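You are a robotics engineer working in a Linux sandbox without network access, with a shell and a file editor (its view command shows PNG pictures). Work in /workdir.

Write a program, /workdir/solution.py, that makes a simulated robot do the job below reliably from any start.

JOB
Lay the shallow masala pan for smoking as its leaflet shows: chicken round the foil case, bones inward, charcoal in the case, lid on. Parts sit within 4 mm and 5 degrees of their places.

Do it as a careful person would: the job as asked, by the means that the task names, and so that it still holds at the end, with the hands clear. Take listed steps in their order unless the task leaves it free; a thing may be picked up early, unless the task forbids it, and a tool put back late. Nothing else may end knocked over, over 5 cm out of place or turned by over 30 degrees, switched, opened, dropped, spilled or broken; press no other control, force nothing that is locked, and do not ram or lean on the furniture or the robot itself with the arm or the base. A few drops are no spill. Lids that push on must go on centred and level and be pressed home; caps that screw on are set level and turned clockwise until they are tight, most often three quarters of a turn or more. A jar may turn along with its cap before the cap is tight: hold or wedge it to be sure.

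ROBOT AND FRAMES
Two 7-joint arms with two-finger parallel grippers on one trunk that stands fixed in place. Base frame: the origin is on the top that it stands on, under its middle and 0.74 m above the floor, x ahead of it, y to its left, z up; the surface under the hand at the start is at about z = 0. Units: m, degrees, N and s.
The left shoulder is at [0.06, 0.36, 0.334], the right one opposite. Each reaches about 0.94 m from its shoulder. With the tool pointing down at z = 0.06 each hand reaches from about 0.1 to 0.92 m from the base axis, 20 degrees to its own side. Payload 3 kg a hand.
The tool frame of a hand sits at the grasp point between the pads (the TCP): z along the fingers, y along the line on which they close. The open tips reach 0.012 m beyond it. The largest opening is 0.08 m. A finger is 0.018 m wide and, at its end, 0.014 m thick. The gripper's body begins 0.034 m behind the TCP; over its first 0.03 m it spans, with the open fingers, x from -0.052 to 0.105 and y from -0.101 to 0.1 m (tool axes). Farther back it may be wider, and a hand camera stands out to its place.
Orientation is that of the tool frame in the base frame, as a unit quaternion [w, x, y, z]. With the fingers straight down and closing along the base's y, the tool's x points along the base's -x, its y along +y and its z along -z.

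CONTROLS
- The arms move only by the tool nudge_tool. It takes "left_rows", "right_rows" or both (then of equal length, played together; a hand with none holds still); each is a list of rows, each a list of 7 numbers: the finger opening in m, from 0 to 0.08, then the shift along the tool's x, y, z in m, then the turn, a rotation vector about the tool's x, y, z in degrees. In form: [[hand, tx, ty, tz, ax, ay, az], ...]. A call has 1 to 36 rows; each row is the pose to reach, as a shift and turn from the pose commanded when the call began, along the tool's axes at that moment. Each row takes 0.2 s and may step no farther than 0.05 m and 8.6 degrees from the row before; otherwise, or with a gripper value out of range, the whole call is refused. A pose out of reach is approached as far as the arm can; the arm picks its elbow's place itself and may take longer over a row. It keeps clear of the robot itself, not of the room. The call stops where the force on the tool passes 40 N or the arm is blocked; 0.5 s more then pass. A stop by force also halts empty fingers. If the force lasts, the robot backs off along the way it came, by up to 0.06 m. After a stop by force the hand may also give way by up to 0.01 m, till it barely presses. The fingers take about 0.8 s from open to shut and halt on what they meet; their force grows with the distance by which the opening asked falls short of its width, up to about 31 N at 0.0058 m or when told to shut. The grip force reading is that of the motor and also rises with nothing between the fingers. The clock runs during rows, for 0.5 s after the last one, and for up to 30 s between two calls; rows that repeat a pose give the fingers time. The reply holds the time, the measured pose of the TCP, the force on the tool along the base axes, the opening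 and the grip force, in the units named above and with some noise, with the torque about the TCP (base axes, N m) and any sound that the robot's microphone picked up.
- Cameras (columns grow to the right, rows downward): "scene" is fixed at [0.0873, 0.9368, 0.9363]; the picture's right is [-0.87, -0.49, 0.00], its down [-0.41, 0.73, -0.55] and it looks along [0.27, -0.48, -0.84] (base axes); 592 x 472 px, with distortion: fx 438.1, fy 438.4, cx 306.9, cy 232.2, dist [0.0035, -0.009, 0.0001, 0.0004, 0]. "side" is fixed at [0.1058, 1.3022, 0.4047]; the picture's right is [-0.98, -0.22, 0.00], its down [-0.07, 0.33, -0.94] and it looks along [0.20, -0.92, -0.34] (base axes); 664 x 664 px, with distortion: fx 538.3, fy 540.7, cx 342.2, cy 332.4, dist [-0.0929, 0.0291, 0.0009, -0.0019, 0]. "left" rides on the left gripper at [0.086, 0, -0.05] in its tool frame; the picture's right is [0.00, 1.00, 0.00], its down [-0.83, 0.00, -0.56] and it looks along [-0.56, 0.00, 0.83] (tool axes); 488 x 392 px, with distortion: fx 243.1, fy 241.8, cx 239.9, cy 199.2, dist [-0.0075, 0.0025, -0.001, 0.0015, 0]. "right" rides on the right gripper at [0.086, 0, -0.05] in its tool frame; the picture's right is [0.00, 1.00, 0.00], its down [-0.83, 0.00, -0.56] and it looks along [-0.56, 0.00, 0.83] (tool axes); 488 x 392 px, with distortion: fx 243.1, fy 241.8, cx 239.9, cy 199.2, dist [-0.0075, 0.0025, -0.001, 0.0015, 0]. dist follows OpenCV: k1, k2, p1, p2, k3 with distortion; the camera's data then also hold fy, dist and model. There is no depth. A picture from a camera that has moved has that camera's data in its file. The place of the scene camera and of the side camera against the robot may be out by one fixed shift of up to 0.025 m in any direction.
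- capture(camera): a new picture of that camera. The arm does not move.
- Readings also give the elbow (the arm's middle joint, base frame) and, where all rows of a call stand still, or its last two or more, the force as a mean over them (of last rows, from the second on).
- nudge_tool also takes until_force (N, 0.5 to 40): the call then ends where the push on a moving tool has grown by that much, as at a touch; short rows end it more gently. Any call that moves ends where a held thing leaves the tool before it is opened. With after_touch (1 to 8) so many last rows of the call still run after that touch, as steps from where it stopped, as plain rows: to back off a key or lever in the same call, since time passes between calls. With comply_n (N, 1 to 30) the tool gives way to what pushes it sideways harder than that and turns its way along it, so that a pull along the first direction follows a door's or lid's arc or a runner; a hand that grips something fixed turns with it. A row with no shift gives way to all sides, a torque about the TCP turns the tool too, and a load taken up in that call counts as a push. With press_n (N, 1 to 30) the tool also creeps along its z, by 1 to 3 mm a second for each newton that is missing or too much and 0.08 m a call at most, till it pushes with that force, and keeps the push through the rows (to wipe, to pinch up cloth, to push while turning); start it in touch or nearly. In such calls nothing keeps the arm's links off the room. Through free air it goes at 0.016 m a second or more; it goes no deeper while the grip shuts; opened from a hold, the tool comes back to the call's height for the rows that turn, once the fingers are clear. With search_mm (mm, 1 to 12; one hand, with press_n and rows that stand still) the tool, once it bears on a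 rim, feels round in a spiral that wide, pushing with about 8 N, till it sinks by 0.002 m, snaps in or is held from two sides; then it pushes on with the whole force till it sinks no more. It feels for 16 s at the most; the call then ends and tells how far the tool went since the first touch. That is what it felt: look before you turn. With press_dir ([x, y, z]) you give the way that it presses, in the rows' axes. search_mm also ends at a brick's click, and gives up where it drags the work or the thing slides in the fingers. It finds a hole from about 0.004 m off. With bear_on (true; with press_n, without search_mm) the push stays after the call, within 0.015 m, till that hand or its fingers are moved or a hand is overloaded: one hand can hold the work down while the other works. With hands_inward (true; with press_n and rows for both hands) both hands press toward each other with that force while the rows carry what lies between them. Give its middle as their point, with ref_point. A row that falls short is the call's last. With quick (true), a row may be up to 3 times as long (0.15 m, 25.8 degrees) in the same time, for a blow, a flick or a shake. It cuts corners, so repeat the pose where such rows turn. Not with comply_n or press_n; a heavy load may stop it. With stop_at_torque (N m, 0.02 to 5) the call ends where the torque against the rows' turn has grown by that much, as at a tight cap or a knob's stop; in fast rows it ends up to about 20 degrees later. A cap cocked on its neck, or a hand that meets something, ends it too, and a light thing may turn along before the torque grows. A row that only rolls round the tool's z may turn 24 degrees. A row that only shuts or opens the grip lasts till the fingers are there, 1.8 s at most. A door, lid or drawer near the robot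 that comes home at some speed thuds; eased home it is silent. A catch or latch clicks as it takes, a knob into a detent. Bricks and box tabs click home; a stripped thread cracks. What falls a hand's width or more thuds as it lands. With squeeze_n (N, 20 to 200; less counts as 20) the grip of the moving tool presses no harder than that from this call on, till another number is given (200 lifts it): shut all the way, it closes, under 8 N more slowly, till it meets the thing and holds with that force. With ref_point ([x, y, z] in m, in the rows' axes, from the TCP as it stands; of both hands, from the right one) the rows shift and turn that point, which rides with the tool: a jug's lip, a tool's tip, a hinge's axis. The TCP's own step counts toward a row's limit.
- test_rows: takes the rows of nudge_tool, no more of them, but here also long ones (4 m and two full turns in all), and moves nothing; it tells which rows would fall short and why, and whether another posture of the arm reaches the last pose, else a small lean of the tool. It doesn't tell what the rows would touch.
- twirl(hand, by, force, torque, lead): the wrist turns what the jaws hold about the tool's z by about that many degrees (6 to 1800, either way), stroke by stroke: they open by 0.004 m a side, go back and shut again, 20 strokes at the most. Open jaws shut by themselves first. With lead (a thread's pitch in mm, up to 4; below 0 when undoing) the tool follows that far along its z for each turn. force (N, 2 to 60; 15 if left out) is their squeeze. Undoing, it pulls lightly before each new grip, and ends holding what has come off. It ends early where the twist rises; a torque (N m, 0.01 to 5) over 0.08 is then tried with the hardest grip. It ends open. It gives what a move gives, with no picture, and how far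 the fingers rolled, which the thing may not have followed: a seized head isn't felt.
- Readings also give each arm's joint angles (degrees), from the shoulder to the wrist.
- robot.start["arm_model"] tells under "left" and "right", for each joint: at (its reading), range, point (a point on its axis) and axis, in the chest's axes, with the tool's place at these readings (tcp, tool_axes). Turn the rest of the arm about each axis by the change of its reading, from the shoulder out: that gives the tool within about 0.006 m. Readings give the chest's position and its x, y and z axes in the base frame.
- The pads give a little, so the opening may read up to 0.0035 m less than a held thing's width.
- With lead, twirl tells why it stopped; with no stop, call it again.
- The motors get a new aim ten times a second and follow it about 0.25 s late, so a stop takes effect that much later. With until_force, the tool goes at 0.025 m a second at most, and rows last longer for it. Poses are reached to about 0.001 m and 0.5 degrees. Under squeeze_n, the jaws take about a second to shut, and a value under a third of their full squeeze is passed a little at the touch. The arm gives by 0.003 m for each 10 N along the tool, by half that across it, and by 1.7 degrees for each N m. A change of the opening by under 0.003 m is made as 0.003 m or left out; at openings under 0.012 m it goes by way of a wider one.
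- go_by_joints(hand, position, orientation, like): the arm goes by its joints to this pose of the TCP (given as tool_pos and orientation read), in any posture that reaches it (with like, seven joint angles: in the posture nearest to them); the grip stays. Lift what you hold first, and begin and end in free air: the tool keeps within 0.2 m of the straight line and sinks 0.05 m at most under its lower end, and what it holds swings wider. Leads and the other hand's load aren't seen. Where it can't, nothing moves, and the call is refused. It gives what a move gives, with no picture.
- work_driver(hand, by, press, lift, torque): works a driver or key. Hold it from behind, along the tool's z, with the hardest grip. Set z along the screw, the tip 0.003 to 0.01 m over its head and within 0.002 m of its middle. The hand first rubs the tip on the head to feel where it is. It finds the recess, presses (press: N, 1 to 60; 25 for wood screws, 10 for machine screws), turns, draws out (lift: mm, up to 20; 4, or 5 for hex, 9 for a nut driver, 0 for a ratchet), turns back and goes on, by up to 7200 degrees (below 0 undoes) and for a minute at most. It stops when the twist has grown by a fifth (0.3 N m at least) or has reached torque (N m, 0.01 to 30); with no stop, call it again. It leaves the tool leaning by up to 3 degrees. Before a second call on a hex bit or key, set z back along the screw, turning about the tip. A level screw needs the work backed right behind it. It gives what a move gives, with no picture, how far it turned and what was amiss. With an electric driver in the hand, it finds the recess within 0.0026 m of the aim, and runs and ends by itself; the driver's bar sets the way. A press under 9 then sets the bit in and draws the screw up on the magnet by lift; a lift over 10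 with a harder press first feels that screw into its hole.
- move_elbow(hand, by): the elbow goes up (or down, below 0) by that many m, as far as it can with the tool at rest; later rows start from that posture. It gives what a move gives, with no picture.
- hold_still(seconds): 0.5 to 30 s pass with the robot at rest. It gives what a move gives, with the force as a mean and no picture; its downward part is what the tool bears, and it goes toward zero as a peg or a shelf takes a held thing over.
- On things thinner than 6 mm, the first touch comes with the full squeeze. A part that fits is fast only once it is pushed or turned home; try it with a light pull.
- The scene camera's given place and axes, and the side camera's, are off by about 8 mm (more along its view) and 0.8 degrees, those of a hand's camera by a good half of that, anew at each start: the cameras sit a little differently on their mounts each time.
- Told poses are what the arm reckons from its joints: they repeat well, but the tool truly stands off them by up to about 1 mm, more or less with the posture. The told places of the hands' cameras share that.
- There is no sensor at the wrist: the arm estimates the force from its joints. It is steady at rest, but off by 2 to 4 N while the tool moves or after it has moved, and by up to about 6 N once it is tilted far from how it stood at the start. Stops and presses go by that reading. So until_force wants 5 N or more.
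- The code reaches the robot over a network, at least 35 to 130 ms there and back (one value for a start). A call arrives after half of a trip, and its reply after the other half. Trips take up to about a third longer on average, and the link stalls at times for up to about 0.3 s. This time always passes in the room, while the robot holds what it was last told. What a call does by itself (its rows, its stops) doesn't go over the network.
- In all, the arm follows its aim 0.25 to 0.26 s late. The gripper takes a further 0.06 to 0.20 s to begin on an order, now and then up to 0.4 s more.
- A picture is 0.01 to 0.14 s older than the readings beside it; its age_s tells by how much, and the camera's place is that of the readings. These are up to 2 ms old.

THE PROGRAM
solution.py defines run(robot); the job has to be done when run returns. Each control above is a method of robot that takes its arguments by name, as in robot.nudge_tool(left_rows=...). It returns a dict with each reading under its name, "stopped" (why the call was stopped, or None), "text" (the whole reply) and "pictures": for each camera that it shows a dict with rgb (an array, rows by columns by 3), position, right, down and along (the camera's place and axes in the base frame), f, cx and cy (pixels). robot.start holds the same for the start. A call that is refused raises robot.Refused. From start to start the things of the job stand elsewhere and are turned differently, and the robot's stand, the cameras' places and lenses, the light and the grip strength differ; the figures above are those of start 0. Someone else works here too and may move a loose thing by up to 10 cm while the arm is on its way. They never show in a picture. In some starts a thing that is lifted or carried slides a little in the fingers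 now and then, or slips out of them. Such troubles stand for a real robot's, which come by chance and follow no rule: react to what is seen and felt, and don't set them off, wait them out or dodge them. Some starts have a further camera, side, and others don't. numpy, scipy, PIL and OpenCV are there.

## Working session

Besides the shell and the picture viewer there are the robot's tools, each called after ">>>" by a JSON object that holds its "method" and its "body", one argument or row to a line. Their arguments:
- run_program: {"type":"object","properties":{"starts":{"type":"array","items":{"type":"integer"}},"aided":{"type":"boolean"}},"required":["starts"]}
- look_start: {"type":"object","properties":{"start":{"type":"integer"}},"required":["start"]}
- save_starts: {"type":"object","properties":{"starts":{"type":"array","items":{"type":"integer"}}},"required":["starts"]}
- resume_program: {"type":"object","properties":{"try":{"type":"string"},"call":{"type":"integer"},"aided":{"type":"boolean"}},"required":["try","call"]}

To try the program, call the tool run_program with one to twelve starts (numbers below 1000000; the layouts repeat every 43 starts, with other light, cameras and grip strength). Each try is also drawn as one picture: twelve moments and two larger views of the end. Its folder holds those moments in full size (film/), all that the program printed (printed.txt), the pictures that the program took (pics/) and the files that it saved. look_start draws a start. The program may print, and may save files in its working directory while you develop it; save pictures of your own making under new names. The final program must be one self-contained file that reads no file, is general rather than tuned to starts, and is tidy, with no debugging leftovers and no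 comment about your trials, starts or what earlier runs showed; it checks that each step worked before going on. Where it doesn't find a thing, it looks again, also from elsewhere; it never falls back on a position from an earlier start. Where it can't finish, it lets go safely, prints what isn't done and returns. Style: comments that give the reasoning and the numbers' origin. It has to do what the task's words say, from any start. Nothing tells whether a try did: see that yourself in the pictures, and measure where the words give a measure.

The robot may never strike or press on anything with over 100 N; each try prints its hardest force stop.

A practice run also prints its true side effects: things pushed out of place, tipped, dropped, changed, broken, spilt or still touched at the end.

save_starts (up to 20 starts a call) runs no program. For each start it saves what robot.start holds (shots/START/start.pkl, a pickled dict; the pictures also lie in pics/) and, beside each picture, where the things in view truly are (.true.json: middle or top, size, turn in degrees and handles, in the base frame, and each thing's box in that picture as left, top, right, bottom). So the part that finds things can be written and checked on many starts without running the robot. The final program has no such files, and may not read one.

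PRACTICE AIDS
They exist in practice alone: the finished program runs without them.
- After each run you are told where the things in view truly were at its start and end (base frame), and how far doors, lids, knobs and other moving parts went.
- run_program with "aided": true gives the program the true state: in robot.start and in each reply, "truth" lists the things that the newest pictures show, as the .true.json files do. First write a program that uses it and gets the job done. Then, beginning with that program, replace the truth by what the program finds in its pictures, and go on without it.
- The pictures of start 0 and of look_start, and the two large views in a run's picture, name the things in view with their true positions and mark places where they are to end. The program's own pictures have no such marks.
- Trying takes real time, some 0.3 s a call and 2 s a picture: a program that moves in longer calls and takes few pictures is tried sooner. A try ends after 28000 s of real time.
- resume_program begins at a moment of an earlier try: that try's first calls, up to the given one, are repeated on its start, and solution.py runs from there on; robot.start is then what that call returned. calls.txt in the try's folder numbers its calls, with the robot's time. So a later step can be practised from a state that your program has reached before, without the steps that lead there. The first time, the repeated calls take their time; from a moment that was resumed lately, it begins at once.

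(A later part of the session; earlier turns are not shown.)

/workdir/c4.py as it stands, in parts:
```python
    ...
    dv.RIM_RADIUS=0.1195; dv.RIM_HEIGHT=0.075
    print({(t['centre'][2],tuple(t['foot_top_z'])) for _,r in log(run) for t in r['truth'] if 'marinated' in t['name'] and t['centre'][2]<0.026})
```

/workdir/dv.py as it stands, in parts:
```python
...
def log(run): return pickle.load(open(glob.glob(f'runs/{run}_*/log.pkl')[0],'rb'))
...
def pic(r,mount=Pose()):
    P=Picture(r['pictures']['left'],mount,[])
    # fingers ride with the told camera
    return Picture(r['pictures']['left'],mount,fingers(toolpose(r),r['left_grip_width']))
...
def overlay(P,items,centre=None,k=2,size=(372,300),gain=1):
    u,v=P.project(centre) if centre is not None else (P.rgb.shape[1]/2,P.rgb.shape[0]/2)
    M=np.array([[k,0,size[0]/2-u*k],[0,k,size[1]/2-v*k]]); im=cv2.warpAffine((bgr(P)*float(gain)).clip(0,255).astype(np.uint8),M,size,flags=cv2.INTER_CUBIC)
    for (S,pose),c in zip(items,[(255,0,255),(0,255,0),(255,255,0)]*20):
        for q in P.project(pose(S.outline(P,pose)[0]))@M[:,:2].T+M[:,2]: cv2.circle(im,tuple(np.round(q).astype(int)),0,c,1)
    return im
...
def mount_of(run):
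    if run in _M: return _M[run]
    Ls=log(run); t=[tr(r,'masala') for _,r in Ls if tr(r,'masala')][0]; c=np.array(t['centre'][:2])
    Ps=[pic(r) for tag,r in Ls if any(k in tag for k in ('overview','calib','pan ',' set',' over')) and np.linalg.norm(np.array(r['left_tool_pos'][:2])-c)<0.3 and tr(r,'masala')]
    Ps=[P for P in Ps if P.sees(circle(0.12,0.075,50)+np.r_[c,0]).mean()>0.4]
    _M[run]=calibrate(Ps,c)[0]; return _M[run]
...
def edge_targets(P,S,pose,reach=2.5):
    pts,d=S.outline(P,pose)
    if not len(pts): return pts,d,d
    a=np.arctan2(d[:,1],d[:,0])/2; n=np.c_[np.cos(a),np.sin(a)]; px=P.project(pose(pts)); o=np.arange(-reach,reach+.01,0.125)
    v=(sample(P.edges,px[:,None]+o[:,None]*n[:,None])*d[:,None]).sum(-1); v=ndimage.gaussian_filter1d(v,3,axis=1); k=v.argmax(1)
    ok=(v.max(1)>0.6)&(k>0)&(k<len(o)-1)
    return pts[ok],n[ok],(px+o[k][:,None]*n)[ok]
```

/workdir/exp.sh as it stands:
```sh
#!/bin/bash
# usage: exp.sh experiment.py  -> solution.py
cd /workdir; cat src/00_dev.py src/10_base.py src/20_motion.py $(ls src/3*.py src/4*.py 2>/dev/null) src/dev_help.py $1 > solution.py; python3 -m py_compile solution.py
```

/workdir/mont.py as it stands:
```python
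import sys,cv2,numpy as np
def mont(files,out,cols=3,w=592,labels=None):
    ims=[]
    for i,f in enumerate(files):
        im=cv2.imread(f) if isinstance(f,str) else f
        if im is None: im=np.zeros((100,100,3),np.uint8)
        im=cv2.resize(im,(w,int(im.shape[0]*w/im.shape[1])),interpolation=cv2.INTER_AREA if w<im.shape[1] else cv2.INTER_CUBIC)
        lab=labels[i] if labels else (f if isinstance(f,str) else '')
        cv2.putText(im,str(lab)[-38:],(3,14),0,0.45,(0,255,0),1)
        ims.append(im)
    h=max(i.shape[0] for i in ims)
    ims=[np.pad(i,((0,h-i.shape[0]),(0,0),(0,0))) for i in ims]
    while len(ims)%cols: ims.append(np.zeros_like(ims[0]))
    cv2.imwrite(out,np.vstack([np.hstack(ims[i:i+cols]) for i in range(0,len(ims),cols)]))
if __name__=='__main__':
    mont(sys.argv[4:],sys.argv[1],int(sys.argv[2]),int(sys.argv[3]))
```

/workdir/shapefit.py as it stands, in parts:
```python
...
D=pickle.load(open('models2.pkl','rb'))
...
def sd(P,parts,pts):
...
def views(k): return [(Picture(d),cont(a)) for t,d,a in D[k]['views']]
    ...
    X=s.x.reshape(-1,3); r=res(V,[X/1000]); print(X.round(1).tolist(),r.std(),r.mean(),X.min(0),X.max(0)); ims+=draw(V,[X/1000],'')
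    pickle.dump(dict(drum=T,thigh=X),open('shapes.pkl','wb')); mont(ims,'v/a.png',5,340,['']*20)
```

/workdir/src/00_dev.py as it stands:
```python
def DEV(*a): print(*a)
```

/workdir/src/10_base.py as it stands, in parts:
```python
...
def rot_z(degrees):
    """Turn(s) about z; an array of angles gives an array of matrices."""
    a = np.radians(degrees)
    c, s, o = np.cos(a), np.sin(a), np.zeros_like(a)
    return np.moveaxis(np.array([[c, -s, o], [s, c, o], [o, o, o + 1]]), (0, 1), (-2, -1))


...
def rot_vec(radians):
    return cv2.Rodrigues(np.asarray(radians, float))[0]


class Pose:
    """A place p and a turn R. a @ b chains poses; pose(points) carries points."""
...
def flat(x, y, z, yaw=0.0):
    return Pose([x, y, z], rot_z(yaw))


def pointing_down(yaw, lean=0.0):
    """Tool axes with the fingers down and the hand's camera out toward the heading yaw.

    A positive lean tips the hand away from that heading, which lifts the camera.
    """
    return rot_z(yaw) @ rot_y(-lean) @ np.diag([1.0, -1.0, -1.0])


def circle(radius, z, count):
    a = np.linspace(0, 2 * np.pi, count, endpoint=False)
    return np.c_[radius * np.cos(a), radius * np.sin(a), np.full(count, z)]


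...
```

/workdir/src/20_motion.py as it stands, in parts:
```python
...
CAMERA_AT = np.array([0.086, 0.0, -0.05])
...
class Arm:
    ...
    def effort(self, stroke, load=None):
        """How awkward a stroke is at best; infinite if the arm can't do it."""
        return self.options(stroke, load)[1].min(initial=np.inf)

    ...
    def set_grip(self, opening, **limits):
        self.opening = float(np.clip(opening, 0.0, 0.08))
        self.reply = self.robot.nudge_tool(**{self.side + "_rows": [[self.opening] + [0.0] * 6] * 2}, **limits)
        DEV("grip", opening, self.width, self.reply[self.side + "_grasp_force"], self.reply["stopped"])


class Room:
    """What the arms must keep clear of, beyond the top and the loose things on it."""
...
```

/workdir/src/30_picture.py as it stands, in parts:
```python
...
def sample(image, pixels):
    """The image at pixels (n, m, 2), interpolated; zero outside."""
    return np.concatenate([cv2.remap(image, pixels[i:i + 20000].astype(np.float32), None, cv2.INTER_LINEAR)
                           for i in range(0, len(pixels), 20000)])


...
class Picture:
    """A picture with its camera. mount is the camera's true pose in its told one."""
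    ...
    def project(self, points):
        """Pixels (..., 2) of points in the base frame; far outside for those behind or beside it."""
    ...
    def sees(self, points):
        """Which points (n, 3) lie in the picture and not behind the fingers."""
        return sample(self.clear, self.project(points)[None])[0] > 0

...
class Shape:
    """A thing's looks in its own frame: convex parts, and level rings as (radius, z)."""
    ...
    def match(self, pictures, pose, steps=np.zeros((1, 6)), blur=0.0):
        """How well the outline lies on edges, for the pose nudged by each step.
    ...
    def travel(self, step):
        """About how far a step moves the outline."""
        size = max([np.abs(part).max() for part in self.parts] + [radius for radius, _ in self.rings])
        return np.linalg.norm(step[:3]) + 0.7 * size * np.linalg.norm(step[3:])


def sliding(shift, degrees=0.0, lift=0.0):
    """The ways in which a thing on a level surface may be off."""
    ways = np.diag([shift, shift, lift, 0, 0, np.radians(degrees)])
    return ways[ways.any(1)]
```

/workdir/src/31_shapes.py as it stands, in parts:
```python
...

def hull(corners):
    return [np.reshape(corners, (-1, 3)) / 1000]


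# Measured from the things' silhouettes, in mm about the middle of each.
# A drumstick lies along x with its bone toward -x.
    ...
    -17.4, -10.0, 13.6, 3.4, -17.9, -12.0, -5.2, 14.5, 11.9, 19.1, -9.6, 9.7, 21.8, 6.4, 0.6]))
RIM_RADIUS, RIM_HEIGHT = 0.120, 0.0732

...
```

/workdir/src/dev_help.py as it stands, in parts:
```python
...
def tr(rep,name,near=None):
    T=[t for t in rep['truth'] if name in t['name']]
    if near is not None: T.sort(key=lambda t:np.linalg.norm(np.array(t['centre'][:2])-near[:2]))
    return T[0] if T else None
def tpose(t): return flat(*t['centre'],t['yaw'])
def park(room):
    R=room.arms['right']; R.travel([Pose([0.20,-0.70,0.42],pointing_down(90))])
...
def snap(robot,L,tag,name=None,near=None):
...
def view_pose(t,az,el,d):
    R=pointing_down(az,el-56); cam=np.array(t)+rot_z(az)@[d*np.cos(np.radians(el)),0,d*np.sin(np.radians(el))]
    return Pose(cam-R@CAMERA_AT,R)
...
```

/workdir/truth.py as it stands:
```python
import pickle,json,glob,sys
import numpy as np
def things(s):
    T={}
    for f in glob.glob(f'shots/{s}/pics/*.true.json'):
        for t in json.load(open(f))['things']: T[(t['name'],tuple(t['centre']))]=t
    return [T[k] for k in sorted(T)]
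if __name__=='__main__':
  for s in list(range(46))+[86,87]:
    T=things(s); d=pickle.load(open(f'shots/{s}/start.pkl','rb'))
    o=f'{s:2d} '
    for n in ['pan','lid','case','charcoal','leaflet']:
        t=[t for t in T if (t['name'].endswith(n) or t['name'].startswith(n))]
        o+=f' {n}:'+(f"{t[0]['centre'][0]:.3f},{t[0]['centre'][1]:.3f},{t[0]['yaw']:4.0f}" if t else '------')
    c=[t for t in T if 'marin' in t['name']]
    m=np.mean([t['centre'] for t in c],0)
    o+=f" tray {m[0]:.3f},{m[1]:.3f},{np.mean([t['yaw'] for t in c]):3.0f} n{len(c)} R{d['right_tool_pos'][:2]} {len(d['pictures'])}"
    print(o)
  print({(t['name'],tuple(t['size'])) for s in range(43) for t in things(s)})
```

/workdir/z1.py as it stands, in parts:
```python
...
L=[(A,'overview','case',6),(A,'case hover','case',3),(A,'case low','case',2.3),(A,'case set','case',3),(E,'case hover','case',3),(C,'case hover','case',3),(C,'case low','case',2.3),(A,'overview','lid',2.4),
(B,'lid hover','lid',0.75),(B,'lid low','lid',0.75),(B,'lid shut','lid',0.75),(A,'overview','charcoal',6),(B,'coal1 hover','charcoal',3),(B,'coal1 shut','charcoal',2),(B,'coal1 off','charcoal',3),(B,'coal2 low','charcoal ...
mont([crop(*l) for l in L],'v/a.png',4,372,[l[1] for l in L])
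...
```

```bash
cd /workdir && cat > c5.py <<'E'
from shapefit import *
def rot_x(d): return rot_vec([np.radians(d),0,0])
def targets(P,S,T):
    F,sc=S.fit([P],T,sliding(0.002,3)); return edge_targets(P,S,F,3)[2],sc
def whole(P,T,r=0.024): return P.sees(T(circle(r,0,8))).all()
obs=[(P,Pose(),c[::2]+0) for P,c in views('thigh')]
for run in ('020','019'):
    m=mount_of(run); seen=set()
    for tag,r in log(run):
        kind=tag.split()[-1]; P=pic(r,m)
        if not(tag[0].isdigit() or tag.startswith('pan')) or kind in('up','over','near','shut','round'): continue
        if tag[0] in '012345' and kind!='hover': continue
        for t in r['truth']:
            if 'thigh' not in t['name']: continue
            T=tpose(t); T.p[2]=0.0198+0.004*(t['centre'][2]>0.0215)
            if whole(P,T) and np.linalg.norm(P.pose.p-T.p)<0.26:
                q,sc=targets(P,CHUNK,T)
                if sc>0.7: obs.append((P,T,q[::2]))
print(len(obs))
X0=pickle.load(open('shapes.pkl','rb'))['thigh']
X0=CHUNK.parts[0]*1000
def rr(X): return np.concatenate([sd(P,[T(X/1000)],q)*np.linalg.norm(P.pose.p-T.p)/0.243 for P,T,q in obs])
s=least_squares(lambda x:np.r_[rr(x.reshape(-1,3)),0.5*(x-X0.ravel())],X0.ravel(),max_nfev=10,loss='soft_l1')
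X=s.x.reshape(-1,3); print(rr(X0).std(),rr(X).std(),rr(X).mean()); print(X.round(1).ravel().tolist())
E
cat > c6.py <<'E'
from shapefit import *
def rot_x(d): return rot_vec([np.radians(d),0,0])
H=D['coal']['V']*1000; H[:,0]=H[:,0].clip(-17,16.5); H[:,2]=H[:,2].clip(-13,12.2)
LY=rot_z(90)@rot_x(92); H=H@LY
sel=[int(np.argmax(H.sum(1)))]
while len(sel)<18: sel.append(int(np.argmax(np.linalg.norm(H[:,None]-H[sel],axis=-1).min(1))))
X=H[sel]
views_=[(Picture(d),'lying',flat(0,0,0,90)) for t,d,a in D['coal']['views']]
for run in ('021','025','023'):
    m=mount_of({'021':'020','023':'019'}.get(run,run))
    for tag,r in log(run):
        t=tr(r,'charcoal'); kind=tag.split()[-1]
        if not t or kind in('over','near','shut') or tag.split()[0] in('near','open','pushed','lid'): continue
        if tag.startswith('rest') and not(run=='025' and tag in('rest 1','rest 5','rest 14')): continue
        P=pic(r,m); T=tpose(t)
        if np.linalg.norm(P.pose.p-T.p)<0.24 and P.sees(T(circle(0.012,0,8))).all(): views_.append((P,{92:'lying',7:'tilted',0:'up'}.get(t['tilt'],t['tilt']),T)); print(run,tag,t['tilt'],t['centre'],t['foot_top_z'],t['size'])
views_=[v for v in views_ if isinstance(v[1],str)]
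def pose(k,T,y):
    if k=='lying': return T@Pose([0,0,y[3]/1000],rot_x(92)@rot_z(y[0]))
    if k=='tilted': return T@Pose(R=rot_vec(np.radians([y[1],y[2],0])))
    return T
y=np.array([0,4.6,5.3,0])
for it in range(3):
    S=Shape([X/1000]); obs=[]
    for P,k,T in views_:
        F,sc=S.fit([P],pose(k,T,y),sliding(0.002,3)); obs.append((P,k,T,edge_targets(P,S,F,5 if it==0 else 3)[2][::2]))
    obs=[o for o in obs if len(o[3])]; X0=X.copy()
    def rr(X,y): return np.concatenate([sd(P,[pose(k,T,y)(X/1000)],q)*np.linalg.norm(P.pose.p-T.p)/0.243 for P,k,T,q in obs])
    s=least_squares(lambda x:np.r_[rr(x[4:].reshape(-1,3),x[:4]),0.3*(x[4:]-X0.ravel())],np.r_[y,X0.ravel()],max_nfev=8,loss='soft_l1',f_scale=0.5)
    X=s.x[4:].reshape(-1,3); y=s.x[:4]; print(y.round(1),rr(X,y).std())
print(X.round(1).ravel().tolist(),X.min(0),X.max(0)); S=Shape([X/1000])
mont([overlay(P,[(S,pose(k,T,y))],T.p,0.3/np.linalg.norm(P.pose.p-T.p)*0+2.2,(250,220),1.6) for P,k,T in views_[::2]],'v/a.png',6,250,[k for P,k,T in views_[::2]])
E
(python3 c5.py > c5.txt &) ; python3 c6.py; sleep 20; cat c5.txt
```

```text
021 coal0 hover 92 [0.659, 0.229, 0.012] [-0.001, 0.025] [0.027, 0.024, 0.034]
021 coal0 low 92 [0.659, 0.229, 0.012] [-0.001, 0.025] [0.027, 0.024, 0.034]
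021 coal0 off 92 [0.356, 0.73, 0.016] [0.003, 0.029] [0.027, 0.024, 0.034]
021 coal0 set 92 [0.356, 0.73, 0.016] [0.003, 0.029] [0.027, 0.024, 0.034]
021 coal1 hover 92 [0.356, 0.73, 0.016] [0.003, 0.029] [0.027, 0.024, 0.034]
021 coal1 low 92 [0.356, 0.73, 0.016] [0.003, 0.029] [0.027, 0.024, 0.034]
021 coal1 off 7 [0.356, 0.733, 0.021] [0.002, 0.04] [0.027, 0.024, 0.034]
021 coal1 set 7 [0.356, 0.733, 0.021] [0.002, 0.04] [0.027, 0.024, 0.034]
021 stand 180 80 7 [0.356, 0.733, 0.021] [0.002, 0.04] [0.027, 0.024, 0.034]
021 stand 180 40 7 [0.356, 0.733, 0.021] [0.002, 0.04] [0.027, 0.024, 0.034]
021 stand 90 80 7 [0.356, 0.733, 0.021] [0.002, 0.04] [0.027, 0.024, 0.034]
021 stand 90 40 7 [0.356, 0.733, 0.021] [0.002, 0.04] [0.027, 0.024, 0.034]
021 stand 0 80 7 [0.356, 0.733, 0.021] [0.002, 0.04] [0.027, 0.024, 0.034]
021 stand 0 40 7 [0.356, 0.733, 0.021] [0.002, 0.04] [0.027, 0.024, 0.034]
021 stand -90 80 7 [0.356, 0.733, 0.021] [0.002, 0.04] [0.027, 0.024, 0.034]
021 stand -90 40 7 [0.356, 0.733, 0.021] [0.002, 0.04] [0.027, 0.024, 0.034]
021 coal2 hover 7 [0.356, 0.733, 0.021] [0.002, 0.04] [0.027, 0.024, 0.034]
021 coal2 low 7 [0.356, 0.733, 0.021] [0.002, 0.04] [0.027, 0.024, 0.034]
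021 coal2 off 7 [0.299, 0.463, 0.028] [0.009, 0.047] [0.027, 0.024, 0.034]
021 coal2 set 7 [0.299, 0.463, 0.028] [0.009, 0.047] [0.027, 0.024, 0.034]
025 case hover 92 [0.429, 0.127, 0.012] [-0.001, 0.025] [0.027, 0.024, 0.034]
025 case low 92 [0.429, 0.127, 0.012] [-0.001, 0.025] [0.027, 0.024, 0.034]
025 coal1 hover 92 [0.429, 0.127, 0.012] [-0.001, 0.025] [0.027, 0.024, 0.034]
025 coal1 low 92 [0.429, 0.127, 0.012] [-0.001, 0.025] [0.027, 0.024, 0.034]
025 coal1 off 7 [0.543, 0.202, 0.017] [-0.002, 0.036] [0.027, 0.024, 0.034]
025 coal1 set 7 [0.543, 0.202, 0.017] [-0.002, 0.036] [0.027, 0.024, 0.034]
025 coal2 hover 7 [0.543, 0.202, 0.017] [-0.002, 0.036] [0.027, 0.024, 0.034]
025 coal2 low 7 [0.543, 0.202, 0.017] [-0.002, 0.036] [0.027, 0.024, 0.034]
025 rest 1 0 [0.334, 0.454, 0.028] [0.011, 0.045] [0.027, 0.024, 0.034]
025 rest 5 0 [0.333, 0.453, 0.028] [0.011, 0.045] [0.027, 0.024, 0.034]
025 rest 14 7 [0.336, 0.451, 0.028] [0.009, 0.047] [0.027, 0.024, 0.034]
023 coal1 hover 92 [0.569, 0.129, 0.012] [-0.001, 0.025] [0.027, 0.024, 0.034]
023 coal1 low 92 [0.569, 0.129, 0.012] [-0.001, 0.025] [0.027, 0.024, 0.034]
023 coal1 off 7 [0.542, 0.201, 0.017] [-0.002, 0.036] [0.027, 0.024, 0.034]
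023 coal1 set 7 [0.542, 0.201, 0.017] [-0.002, 0.036] [0.027, 0.024, 0.034]
023 coal2 hover 7 [0.542, 0.201, 0.017] [-0.002, 0.036] [0.027, 0.024, 0.034]
023 coal2 low 7 [0.542, 0.201, 0.017] [-0.002, 0.036] [0.027, 0.024, 0.034]
[-0.1  6.5  4.6 -1. ] 0.7132993201571723
[ 0.1  5.5  4.4 -0.9] 0.5088630492722593
[ 0.1  5.4  4.3 -1. ] 0.511802160532119
[12.8, 12.1, 16.5, -13.7, 9.1, -16.9, -14.0, -7.3, 17.0, 13.2, -1.8, -15.6, 13.1, -10.1, 16.4, -12.3, -10.8, 0.9, -3.2, 12.2, 16.1, 13.0, 10.8, -1.7, 8.1, -8.2, -4.0, -13.2, 6.5, 4.8, -0.8, -9.3, -16.2, 12.5, 7.7, -16.9, -3.0, 4.7, 17.7, 12.6, -6.4, 0.4, 8.7, 12.7, -0.8, 12.9, 11.4, -13.1, -13.3, 12.0, -7.9, 1.9, -11.2, 16.2] [-13.95300204 -11.24923329 -16.93589195] [13.1793914  12.68912523 17.66226851]
83
1.254498853582551 0.9704173744019577 0.005183048482812548
[24.1, -2.5, -10.4, -22.8, 9.9, 9.5, -18.3, -18.6, 5.2, -9.8, 17.1, -13.7, 1.2, 5.8, 16.7, -24.0, -4.1, -11.8, 11.0, -17.8, 1.1, 18.4, 15.3, 4.5, 2.0, -7.9, -15.5, -20.1, -13.5, 11.8, -12.8, 19.5, 0.9, -20.9, 16.9, -9.8, 18.8, 16.6, -14.0, 16.2, -12.5, -16.1, -23.9, -10.1, 2.5, -15.5, -13.5, -15.6, -24.6, 11.4, -11.0, -17.0, -10.0, 13.7, 3.2, -17.7, -12.2, -5.1, 14.6, 12.0, 18.8, -9.6, 9.5, 20.9, 10.5, 0.8]
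```

View /workdir/v/a.png

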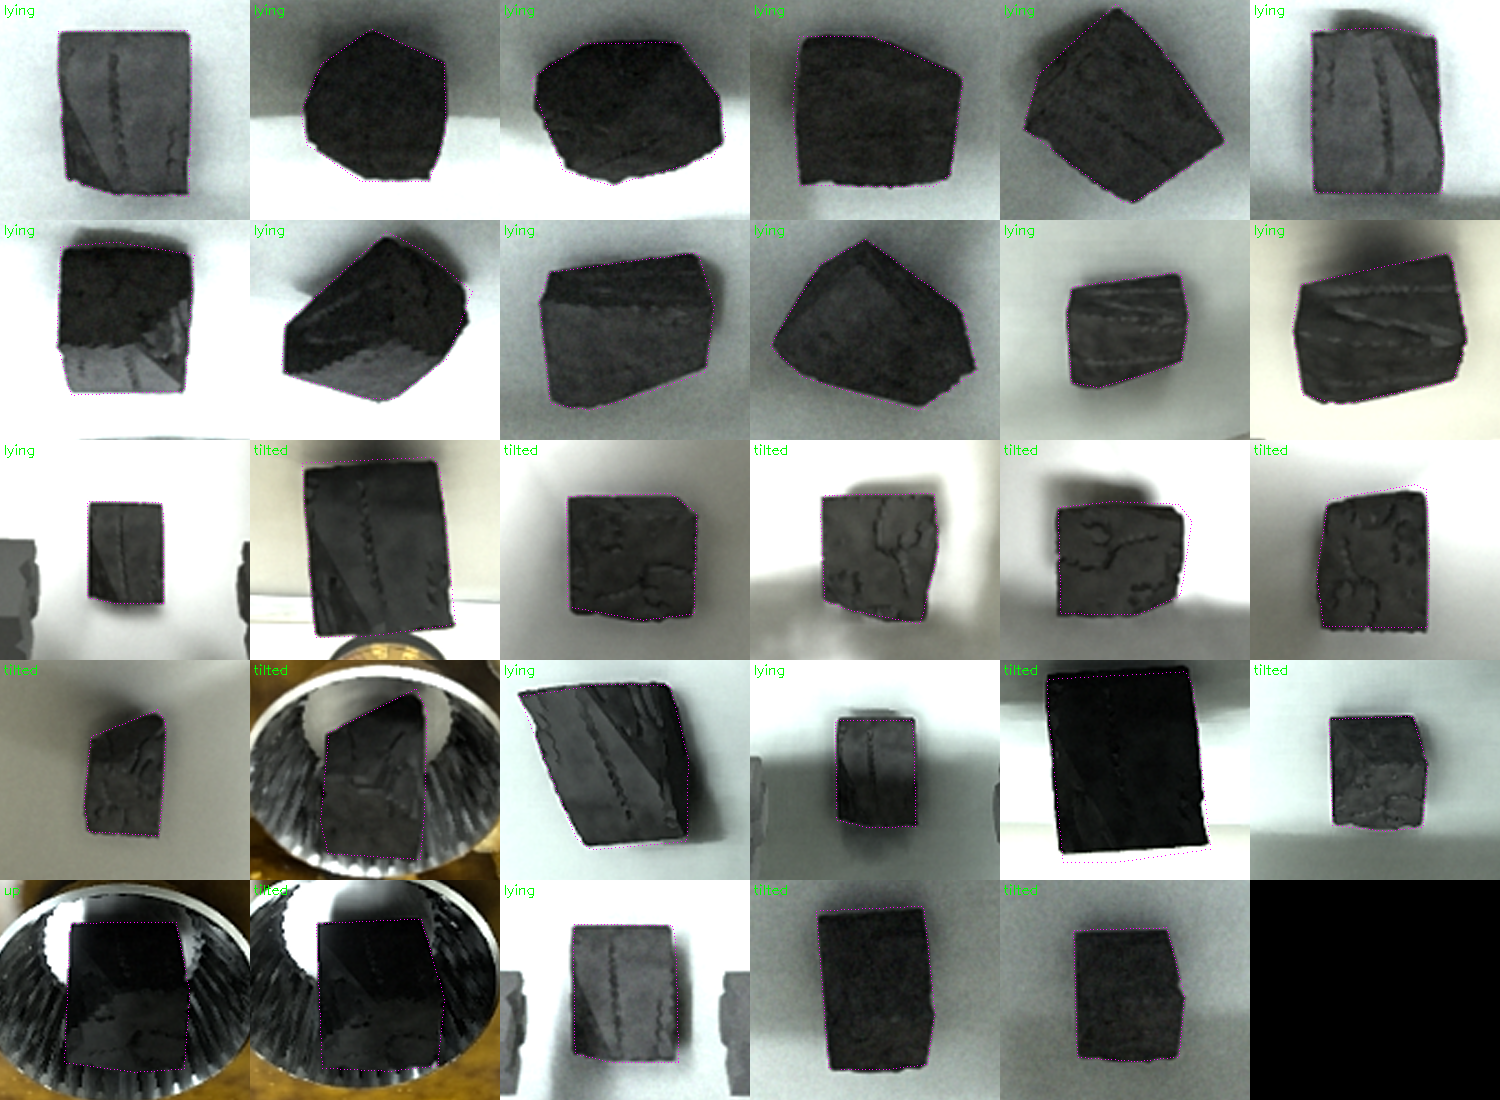

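```bash
cd /workdir && python3 - <<'E'
s=open('src/31_shapes.py').read()
a=s.index('CHUNK = '); b=s.index('RIM_RADIUS, RIM')
import textwrap,numpy as np
ch=[24.1, -2.5, -10.4, -22.8, 9.9, 9.5, -18.3, -18.6, 5.2, -9.8, 17.1, -13.7, 1.2, 5.8, 16.7, -24.0, -4.1, -11.8, 11.0, -17.8, 1.1, 18.4, 15.3, 4.5, 2.0, -7.9, -15.5, -20.1, -13.5, 11.8, -12.8, 19.5, 0.9, -20.9, 16.9, -9.8, 18.8, 16.6, -14.0, 16.2, -12.5, -16.1, -23.9, -10.1, 2.5, -15.5, -13.5, -15.6, -24.6, 11.4, -11.0, -17.0, -10.0, 13.7, 3.2, -17.7, -12.2, -5.1, 14.6, 12.0, 18.8, -9.6, 9.5, 20.9, 10.5, 0.8]
co=np.array([12.8, 12.1, 16.5, -13.7, 9.1, -16.9, -14.0, -7.3, 17.0, 13.2, -1.8, -15.6, 13.1, -10.1, 16.4, -12.3, -10.8, 0.9, -3.2, 12.2, 16.1, 13.0, 10.8, -1.7, 8.1, -8.2, -4.0, -13.2, 6.5, 4.8, -0.8, -9.3, -16.2, 12.5, 7.7, -16.9, -3.0, 4.7, 17.7, 12.6, -6.4, 0.4, 8.7, 12.7, -0.8, 12.9, 11.4, -13.1, -13.3, 12.0, -7.9, 1.9, -11.2, 16.2]).reshape(-1,3)
from scipy.spatial import ConvexHull
co=co[ConvexHull(co).vertices]-[0,0.3,0]
def fmt(n,X):
    items=['(%g, %g, %g)'%tuple(np.round(v,1)) for v in np.reshape(X,(-1,3))]; lines=[', '.join(items[i:i+5]) for i in range(0,len(items),5)]
    return n+' = Shape([np.array([\n    '+',\n    '.join(lines)+']) / 1000])\n'
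s=s[:a]+fmt('CHUNK',ch)+'# The charcoal as it is to stand, its long side upright.\n'+fmt('CHARCOAL',co)+s[b:]
s=s.replace('''def hull(corners):
    return [np.reshape(corners, (-1, 3)) / 1000]


''','')
open('src/31_shapes.py','w').write(s)
E
cat > c7.py <<'E'
from dv import *
V={'case':[],'lid':[]}
for run in ('020','019','021','025'):
    m=mount_of({'021':'020','023':'019'}.get(run,run))
    for tag,r in log(run):
        for name in V:
            t=tr(r,name)
            if not t or (tag.split()[0]==name and tag.split()[1] in('over','near','up')): continue
            P=pic(r,m); T=flat(*t['centre'][:2],t['foot_top_z'][0]); rad=0.03 if name=='case' else 0.12
            if P.sees(T(circle(rad,0.02,20))).mean()>0.7 and np.linalg.norm(P.pose.p-T.p)<(0.3 if name=='case' else 0.7) and (name=='lid' or tag.split()[0] in('case','pan','calib','coal0','coal1')): V[name].append((P,T))
ims=[]
for name,rs,zs in (('case',np.arange(0.012,0.037,0.0005),np.arange(-0.004,0.036,0.001)),('lid',np.arange(0.10,0.13,0.0005),np.arange(-0.004,0.036,0.001)),('lid',np.arange(0.005,0.03,0.0005),np.arange(0.025,0.065,0.001))):
    M=np.array([[np.mean([Shape(rings=[(r,z)]).match([P],T)[0] for P,T in V[name][:14]]) for r in rs] for z in zs])
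    mx=(M==ndimage.maximum_filter(M,5))&(M>0.2); print(name,len(V[name]),[(round(rs[j],4),round(zs[i],3),M[i,j].round(2)) for i,j in zip(*np.nonzero(mx))])
D=dict(log('020')); m=mount_of('020')
for tag in ('calib 90','pan -90','4 over'):
  for z in (0.062,):
    P=pic(D[tag],m); T=flat(0.2994,0.4641,z,-1); gx,gy=np.meshgrid(np.arange(-0.18,-0.10,0.0002),np.arange(-0.06,0.06,0.0002))
    im=sample(P.rgb,P.project(T(np.dstack([gx,gy,0*gx])))).astype(np.uint8)[...,::-1].copy(); im[::50]=255; im[:,::50]=255; ims.append(im)
mont(ims,'v/a.png',3,400,['']*3)
E
python3 c7.py
```

```text
case 17 [(np.float64(0.021), np.float64(-0.002), np.float64(0.87)), (np.float64(0.017), np.float64(0.002), np.float64(0.53)), (np.float64(0.0205), np.float64(0.005), np.float64(0.58)), (np.float64(0.032), np.float64(0.028), np.float64(1.37)), (np.float64(0.018), np.float64(0.034), np.float64(0.22))]
lid 3 [(np.float64(0.116), np.float64(-0.004), np.float64(0.92)), (np.float64(0.1225), np.float64(-0.004), np.float64(0.73)), (np.float64(0.127), np.float64(0.0), np.float64(0.73)), (np.float64(0.1085), np.float64(0.004), np.float64(0.83)), (np.float64(0.1215), np.float64(0.004), np.float64(0.89)), (np.float64(0.1295), np.float64(0.005), np.float64(0.83)), (np.float64(0.125), np.float64(0.009), np.float64(1.19)), (np.float64(0.112), np.float64(0.013), np.float64(1.32)), (np.float64(0.1295), np.float64(0.014), np.float64(0.53)), (np.float64(0.1055), np.float64(0.019), np.float64(0.81)), (np.float64(0.1215), np.float64(0.02), np.float64(0.68)), (np.float64(0.1115), np.float64(0.021), np.float64(0.84)), (np.float64(0.1005), np.float64(0.029), np.float64(0.56)), (np.float64(0.115), np.float64(0.032), np.float64(0.49)), (np.float64(0.1245), np.float64(0.034), np.float64(0.42))]
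lid 3 [(np.float64(0.016), np.float64(0.027), np.float64(1.04)), (np.float64(0.012), np.float64(0.035), np.float64(0.27)), (np.float64(0.0265), np.float64(0.036), np.float64(0.37)), (np.float64(0.008), np.float64(0.038), np.float64(0.27)), (np.float64(0.0185), np.float64(0.056), np.float64(1.51)), (np.float64(0.0295), np.float64(0.063), np.float64(0.22)), (np.float64(0.028), np.float64(0.064), np.float64(0.22))]
```

View /workdir/v/a.png

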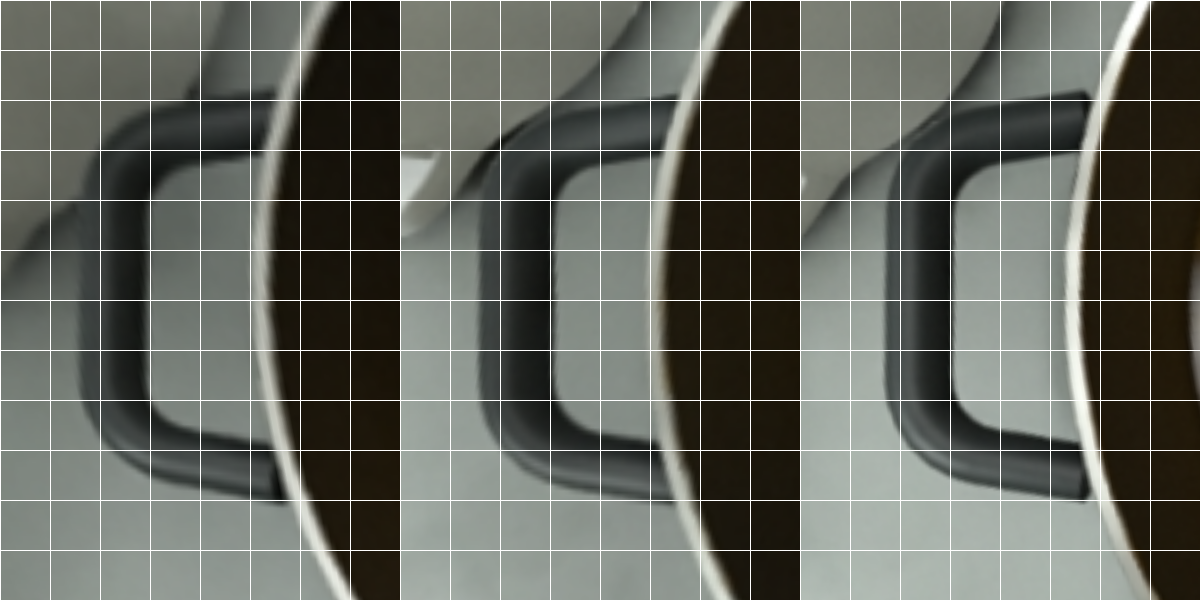

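```bash
cd /workdir && python3 truth.py | cut -c1-200 | head -46 | awk '{$NF="";print}' | cut -c1-175; python3 mont.py v/a.png 3 500 shots/29/pics/*scene.png shots/32/pics/*scene.png shots/29/pics/*right.png shots/32/pics/*right.png shots/29/pics/*left.png shots/32/pics/*left.png; python3 - <<'E'
from truth import things
print({(t['name'],tuple(t['size'])) for s in range(43) for t in things(s)})
print([(s,t['centre'],t['yaw']) for s in range(43) for t in things(s) if 'leaflet' in t['name']][:30])
E
```

```text
0 pan:0.336,0.457, 0 lid:0.237,0.158, 83 case:0.562,0.346, 3 charcoal:0.447,0.028, -53 leaflet:------ tray 0.297,0.728, 0 n9 R[0.6061, 0.0213] 
1 pan:0.303,0.458, -1 lid:0.304,0.179, -88 case:0.490,0.121,-113 charcoal:0.509,0.343, 102 leaflet:0.627,0.653, -89 tray 0.327,0.749, 2 n9 R[0.6357, 0.0036] 
2 pan:0.318,0.457, 3 lid:0.328,0.177, -92 case:0.600,0.370,-109 charcoal:0.541,0.216, -27 leaflet:------ tray 0.333,0.736, -5 n9 R[0.592, 0.0499] 
3 pan:0.337,0.447, -3 lid:0.215,0.140,-178 case:0.520,0.174, 23 charcoal:0.399,0.226,-118 leaflet:------ tray 0.302,0.747, 5 n9 R[0.4851, 0.0095] 
4 pan:0.336,0.529, -5 lid:0.249,0.228, 2 case:0.508,0.222,-103 charcoal:0.588,0.442,-165 leaflet:------ tray 0.304,0.803, -1 n9 R[0.4768, 0.0893] 
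5 pan:0.324,0.451, 3 lid:0.317,0.155, -90 case:0.596,0.245, 0 charcoal:0.560,0.363, 146 leaflet:------ tray 0.318,0.746, -8 n9 R[0.5352, 0.0013] 
6 pan:0.312,0.502, 5 lid:0.263,0.184, 92 case:0.676,0.266, 11 charcoal:0.499,0.149, 53 leaflet:------ tray 0.346,0.806, 5 n9 R[0.615, 0.0086] 
7 pan:0.327,0.454,-178 lid:0.319,0.156, -81 case:0.572,0.289, 28 charcoal:0.572,0.168, 146 leaflet:------ tray 0.359,0.755, -2 n9 R[0.5483, 0.0241] 
8 pan:0.331,0.459, 0 lid:0.293,0.155,-178 case:0.572,0.275,-121 charcoal:0.455,0.275, -96 leaflet:------ tray 0.243,0.740, -5 n9 R[0.5973, 0.0135] 
9 pan:0.339,0.457, -1 lid:0.239,0.162, -99 case:0.562,0.299,-167 charcoal:0.440,0.261,-152 leaflet:------ tray 0.323,0.758, -1 n9 R[0.4843, 0.0173] 
10 pan:0.326,0.458, -2 lid:0.251,0.156, -82 case:0.591,0.299, 165 charcoal:0.540,0.135, 133 leaflet:------ tray 0.337,0.766, -1 n9 R[0.4834, 0.0354] 
11 pan:0.300,0.464, -1 lid:0.249,0.154, 163 case:0.556,0.354, 68 charcoal:0.659,0.229, 151 leaflet:------ tray 0.356,0.732, -4 n9 R[0.544, 0.0961] 
12 pan:0.335,0.444, 0 lid:0.274,0.145, -85 case:0.580,0.353, 44 charcoal:0.534,0.183,-116 leaflet:------ tray 0.319,0.733,-11 n9 R[0.5491, 0.1076] 
13 pan:0.322,0.459, -3 lid:0.268,0.163, -86 case:0.511,0.271, -86 charcoal:0.560,0.341, -2 leaflet:------ tray 0.324,0.740, -4 n9 R[0.484, 0.0363] 
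14 pan:0.330,0.460, -3 lid:0.381,0.136, 85 case:0.647,0.230, 21 charcoal:0.615,0.319,-117 leaflet:------ tray 0.301,0.743, 1 n9 R[0.5917, 0.0361] 
15 pan:0.296,0.446, -3 lid:0.205,0.142, 91 case:0.463,0.200, 144 charcoal:0.460,0.023, -92 leaflet:0.634,-0.380, -90 tray 0.293,0.733, 8 n9 R[0.6942, -0.36] 
16 pan:0.335,0.455, 0 lid:0.251,0.172, 178 case:0.640,0.257, 9 charcoal:0.587,0.337, -5 leaflet:------ tray 0.317,0.738,-12 n9 R[0.625, 0.0516] 
17 pan:0.319,0.419, 1 lid:0.242,0.135, -85 case:0.530,0.226, 58 charcoal:0.439,0.091, -54 leaflet:0.634,-0.380, -90 tray 0.283,0.731, 15 n9 R[0.6945, -0.3601] 
18 pan:0.346,0.453, 0 lid:0.338,0.162, 85 case:0.621,0.381, -37 charcoal:0.591,0.251,-179 leaflet:------ tray 0.340,0.730, -3 n9 R[0.554, 0.0784] 
19 pan:0.302,0.463, 1 lid:0.363,0.158, -81 case:0.591,0.351, -77 charcoal:0.623,0.229,-138 leaflet:------ tray 0.352,0.742, -5 n9 R[0.4788, 0.0793] 
20 pan:0.326,0.460, 2 lid:0.207,0.158, 91 case:0.545,0.153, -94 charcoal:0.459,0.227, 59 leaflet:------ tray 0.353,0.743, 5 n9 R[0.5969, 0.0632] 
21 pan:0.334,0.453, -2 lid:0.224,0.167, -94 case:0.496,0.201, -93 charcoal:0.429,0.127, -85 leaflet:0.625,0.637, -88 tray 0.318,0.767, 1 n9 R[0.5512, 0.0998] 
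22 pan:0.323,0.453, -1 lid:0.291,0.153,-105 case:0.529,0.113, -46 charcoal:0.548,0.360, -92 leaflet:------ tray 0.260,0.733, 5 n9 R[0.5968, 0.009] 
23 pan:0.345,0.450, 0 lid:0.308,0.161, 177 case:0.589,0.132, 79 charcoal:0.586,0.289, 119 leaflet:------ tray 0.305,0.711, -1 n9 R[0.5544, 0.0779] 
24 pan:0.317,0.457, 1 lid:0.301,0.161,-177 case:0.586,0.281, -19 charcoal:0.506,0.187,-175 leaflet:------ tray 0.262,0.750, 2 n9 R[0.6301, 0.0483] 
25 pan:0.326,0.449, 0 lid:0.288,0.174, -91 case:0.573,0.321, 122 charcoal:0.459,0.123, -84 leaflet:------ tray 0.342,0.768, -1 n9 R[0.4852, 0.007] 
26 pan:0.345,0.450, 0 lid:0.247,0.140,-178 case:0.609,0.236, -74 charcoal:0.580,0.144, 27 leaflet:------ tray 0.348,0.746, 1 n9 R[0.5399, 0.0847] 
27 pan:0.314,0.450, 4 lid:0.234,0.156, -85 case:0.488,0.245, 129 charcoal:0.645,0.299,-148 leaflet:------ tray 0.319,0.756, 0 n9 R[0.5468, 0.0376] 
28 pan:0.326,0.464, -1 lid:0.249,0.140, -6 case:0.655,0.250, 56 charcoal:0.470,0.296, 128 leaflet:------ tray 0.360,0.726, 2 n9 R[0.5334, 0.0474] 
29 pan:0.333,0.059, -2 lid:0.352,-0.246,-104 case:0.596,-0.287, 135 charcoal:0.637,-0.117, 110 leaflet:0.628,0.237, -91 tray 0.348,0.364, -2 n9 R[0.4852, -0.0156] 
30 pan:0.329,0.434, 8 lid:0.268,0.143, -89 case:0.625,0.240, 1 charcoal:0.447,0.093, -64 leaflet:------ tray 0.360,0.752, -1 n9 R[0.5536, 0.0847] 
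31 pan:0.321,0.503, -3 lid:0.332,0.210, -97 case:0.590,0.329,-172 charcoal:0.535,0.192, 105 leaflet:------ tray 0.261,0.774, 0 n9 R[0.4799, 0.0724] 
32 pan:0.338,0.062, -1 lid:0.342,-0.228, -86 case:0.636,-0.051,-172 charcoal:0.525,-0.273, -67 leaflet:0.623,0.244, -89 tray 0.334,0.339, 0 n9 R[0.561, -0.0192] 
33 pan:0.321,0.535, 0 lid:0.312,0.239, -84 case:0.570,0.341, -56 charcoal:0.579,0.489, 68 leaflet:------ tray 0.256,0.800, -4 n9 R[0.5218, 0.0149] 
34 pan:0.345,0.450, 0 lid:0.242,0.144, 0 case:0.607,0.326,-145 charcoal:0.569,0.129, 9 leaflet:------ tray 0.330,0.738, 1 n9 R[0.5914, 0.0773] 
35 pan:0.327,0.452, 174 lid:0.313,0.146,-177 case:0.514,0.262, 179 charcoal:0.618,0.298, -30 leaflet:------ tray 0.315,0.738, -2 n9 R[0.5583, 0.0481] 
36 pan:0.340,0.455, -2 lid:0.242,0.149, -97 case:0.485,0.172, 26 charcoal:0.588,0.342, -96 leaflet:------ tray 0.227,0.744, 0 n9 R[0.4836, 0.0401] 
37 pan:0.345,0.450, 0 lid:0.306,0.160, 83 case:0.525,0.135, 53 charcoal:0.590,0.218,-122 leaflet:------ tray 0.311,0.745, 10 n9 R[0.5685, 0.0914] 
38 pan:0.321,0.504, -3 lid:0.281,0.180, -86 case:0.517,0.215, -87 charcoal:0.547,0.380, 64 leaflet:------ tray 0.335,0.784, -5 n9 R[0.5524, 0.0912] 
39 pan:0.332,0.443, 4 lid:0.214,0.138, 84 case:0.525,0.236, -82 charcoal:0.433,0.098, 39 leaflet:------ tray 0.331,0.729, -7 n9 R[0.5977, 0.0473] 
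40 pan:0.336,0.455, -2 lid:0.254,0.153,-170 case:0.596,0.189,-125 charcoal:0.631,0.102, -89 leaflet:------ tray 0.261,0.729, -1 n9 R[0.5576, 0.0458] 
41 pan:0.327,0.442, 1 lid:0.300,0.155, -92 case:0.559,0.321, -2 charcoal:0.500,0.134, -40 leaflet:------ tray 0.304,0.744, -3 n9 R[0.5531, 0.0863] 
42 pan:0.319,0.451, 1 lid:0.249,0.157, -95 case:0.531,0.182, 153 charcoal:0.600,0.318, 37 leaflet:------ tray 0.281,0.720, 4 n9 R[0.5528, 0.0888] 
43 pan:0.336,0.457, 0 lid:0.237,0.158, 83 case:0.562,0.346, 3 charcoal:0.447,0.028, -53 leaflet:------ tray 0.297,0.728, 0 n9 R[0.517, 0.0309] 
44 pan:0.303,0.458, -2 lid:0.304,0.178, -88 case:0.490,0.120,-113 charcoal:0.509,0.342, 102 leaflet:------ tray 0.327,0.749, 2 n9 R[0.5364, 0.0594] 
45 pan:0.318,0.457, 3 lid:0.328,0.177, -92 case:0.600,0.370,-109 charcoal:0.541,0.216, -27 leaflet:------ tray 0.333,0.736, -5 n9 R[0.5491, 0.1102] Traceback (most recent call last):
  File "/workdir/truth.py", line 19, in <module>
    print({(t['name'],tuple(t['size'])) for s in range(43) for t in things(s)})
                            ~^^^^^^^^
KeyError: 'size'
Traceback (most recent call last):
  File "<stdin>", line 2, in <module>
KeyError: 'size'
```

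View /workdir/v/a.png

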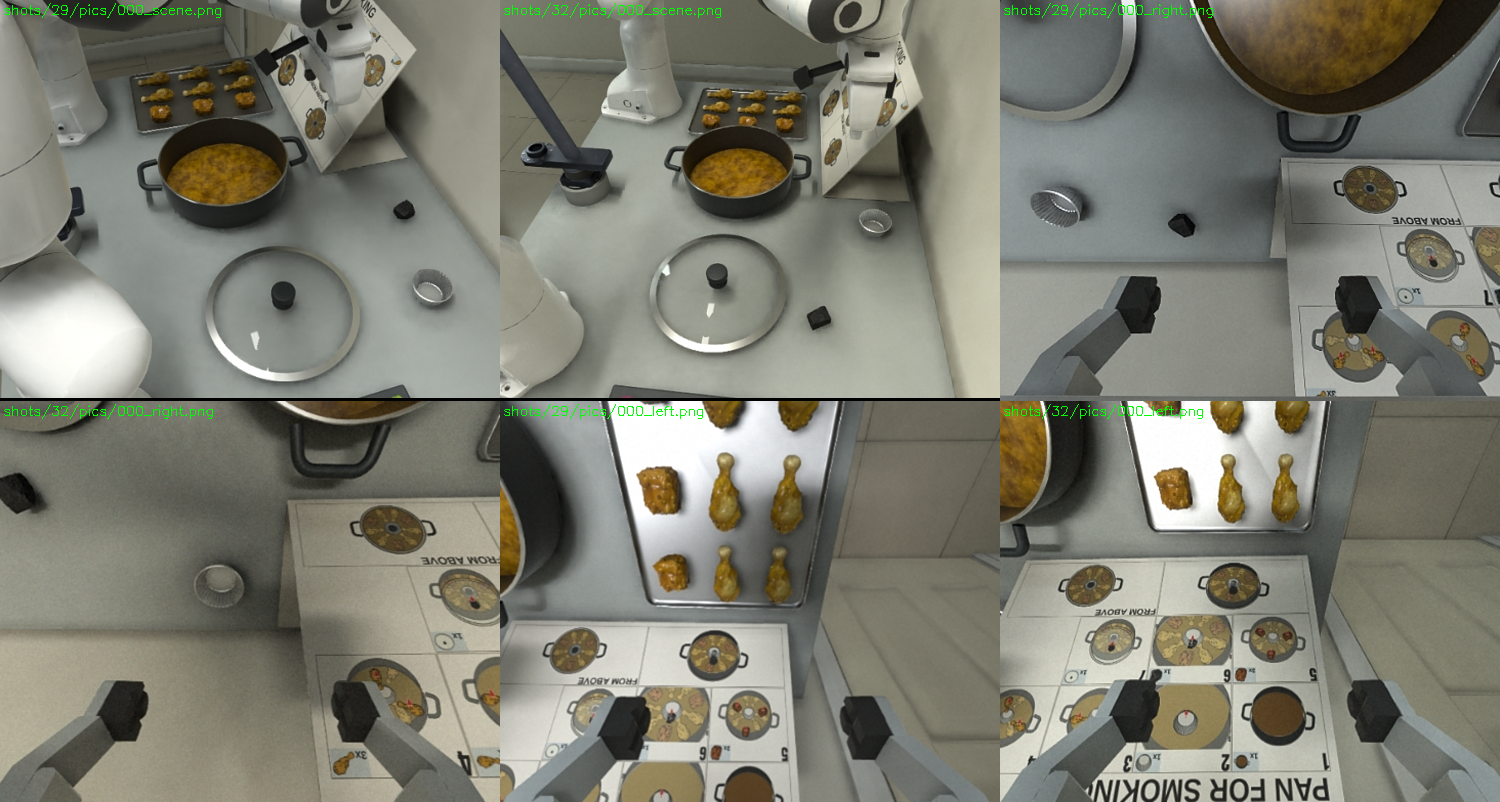

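```bash
cd /workdir && cat > e12.py <<'E'
def look(robot,L,tag,t,d,azs,el):
    V=[view_pose(t,az,el,d) for az in azs]; c=[L.effort([v])+3*i for i,v in enumerate(V)]
    for i in np.argsort(c)[:2]:
        try: L.travel([V[i]]); snap(robot,L,tag); print('VIEW',tag,azs[i],np.round(c)); return
        except Failed as e: print('SKIP',tag,e)
def work(robot):
    room=Room(robot); S=robot.start; L=room.arms['left']; park(room); L.set_grip(0.08)
    R=pointing_down(180,22); L.travel([Pose(np.array([0.40,0.30,0.62])-R@CAMERA_AT,R)]); r=snap(robot,L,'overview')
    p=np.array(tr(r,'masala')['centre'])
    if abs(p[1]-0.46)>0.1: L.travel([Pose(np.array([0.40,p[1]-0.16,0.62])-R@CAMERA_AT,R)]); r=snap(robot,L,'overview2')
    S=dict(truth=r['truth']+S['truth']); lf=tr(S,'smoking')
    room.leaflet=flat(*lf['centre'][:2],0,lf['yaw']+90)@flat(-0.0965,0,0) if lf else flat(0.53,p[1]+0.19,0)
    for az,el in ((180,60),(90,65),(-90,65)): look(robot,L,f'calib {az}',[*(p+rot_z(az)@[-0.03,0,0])[:2],0.075],0.25,[az,az+25,az-25],el)
    mid=np.mean([t['centre'] for t in S['truth'] if 'marinated' in t['name']],0)
    look(robot,L,'tray',mid,0.33,[180,135,225,90,270,0],80)
    c=tr(S,'charcoal')['centre']
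    look(robot,L,'coal a',c,0.19,[180,135,225,90,270,0],80)
    look(robot,L,'coal b',c,0.24,[180,225,135,90,270,0],50)
    look(robot,L,'case far',tr(S,'case')['centre'],0.33,[180,135,225,90,270,0],80)
    look(robot,L,'case',tr(S,'case')['centre'],0.19,[180,135,225,90,270,0],80)
    look(robot,L,'lid',tr(S,'lid')['centre'],0.27,[180,135,225,90,270,0],80)
E
./exp.sh e12.py
```

```text
(no output)
```

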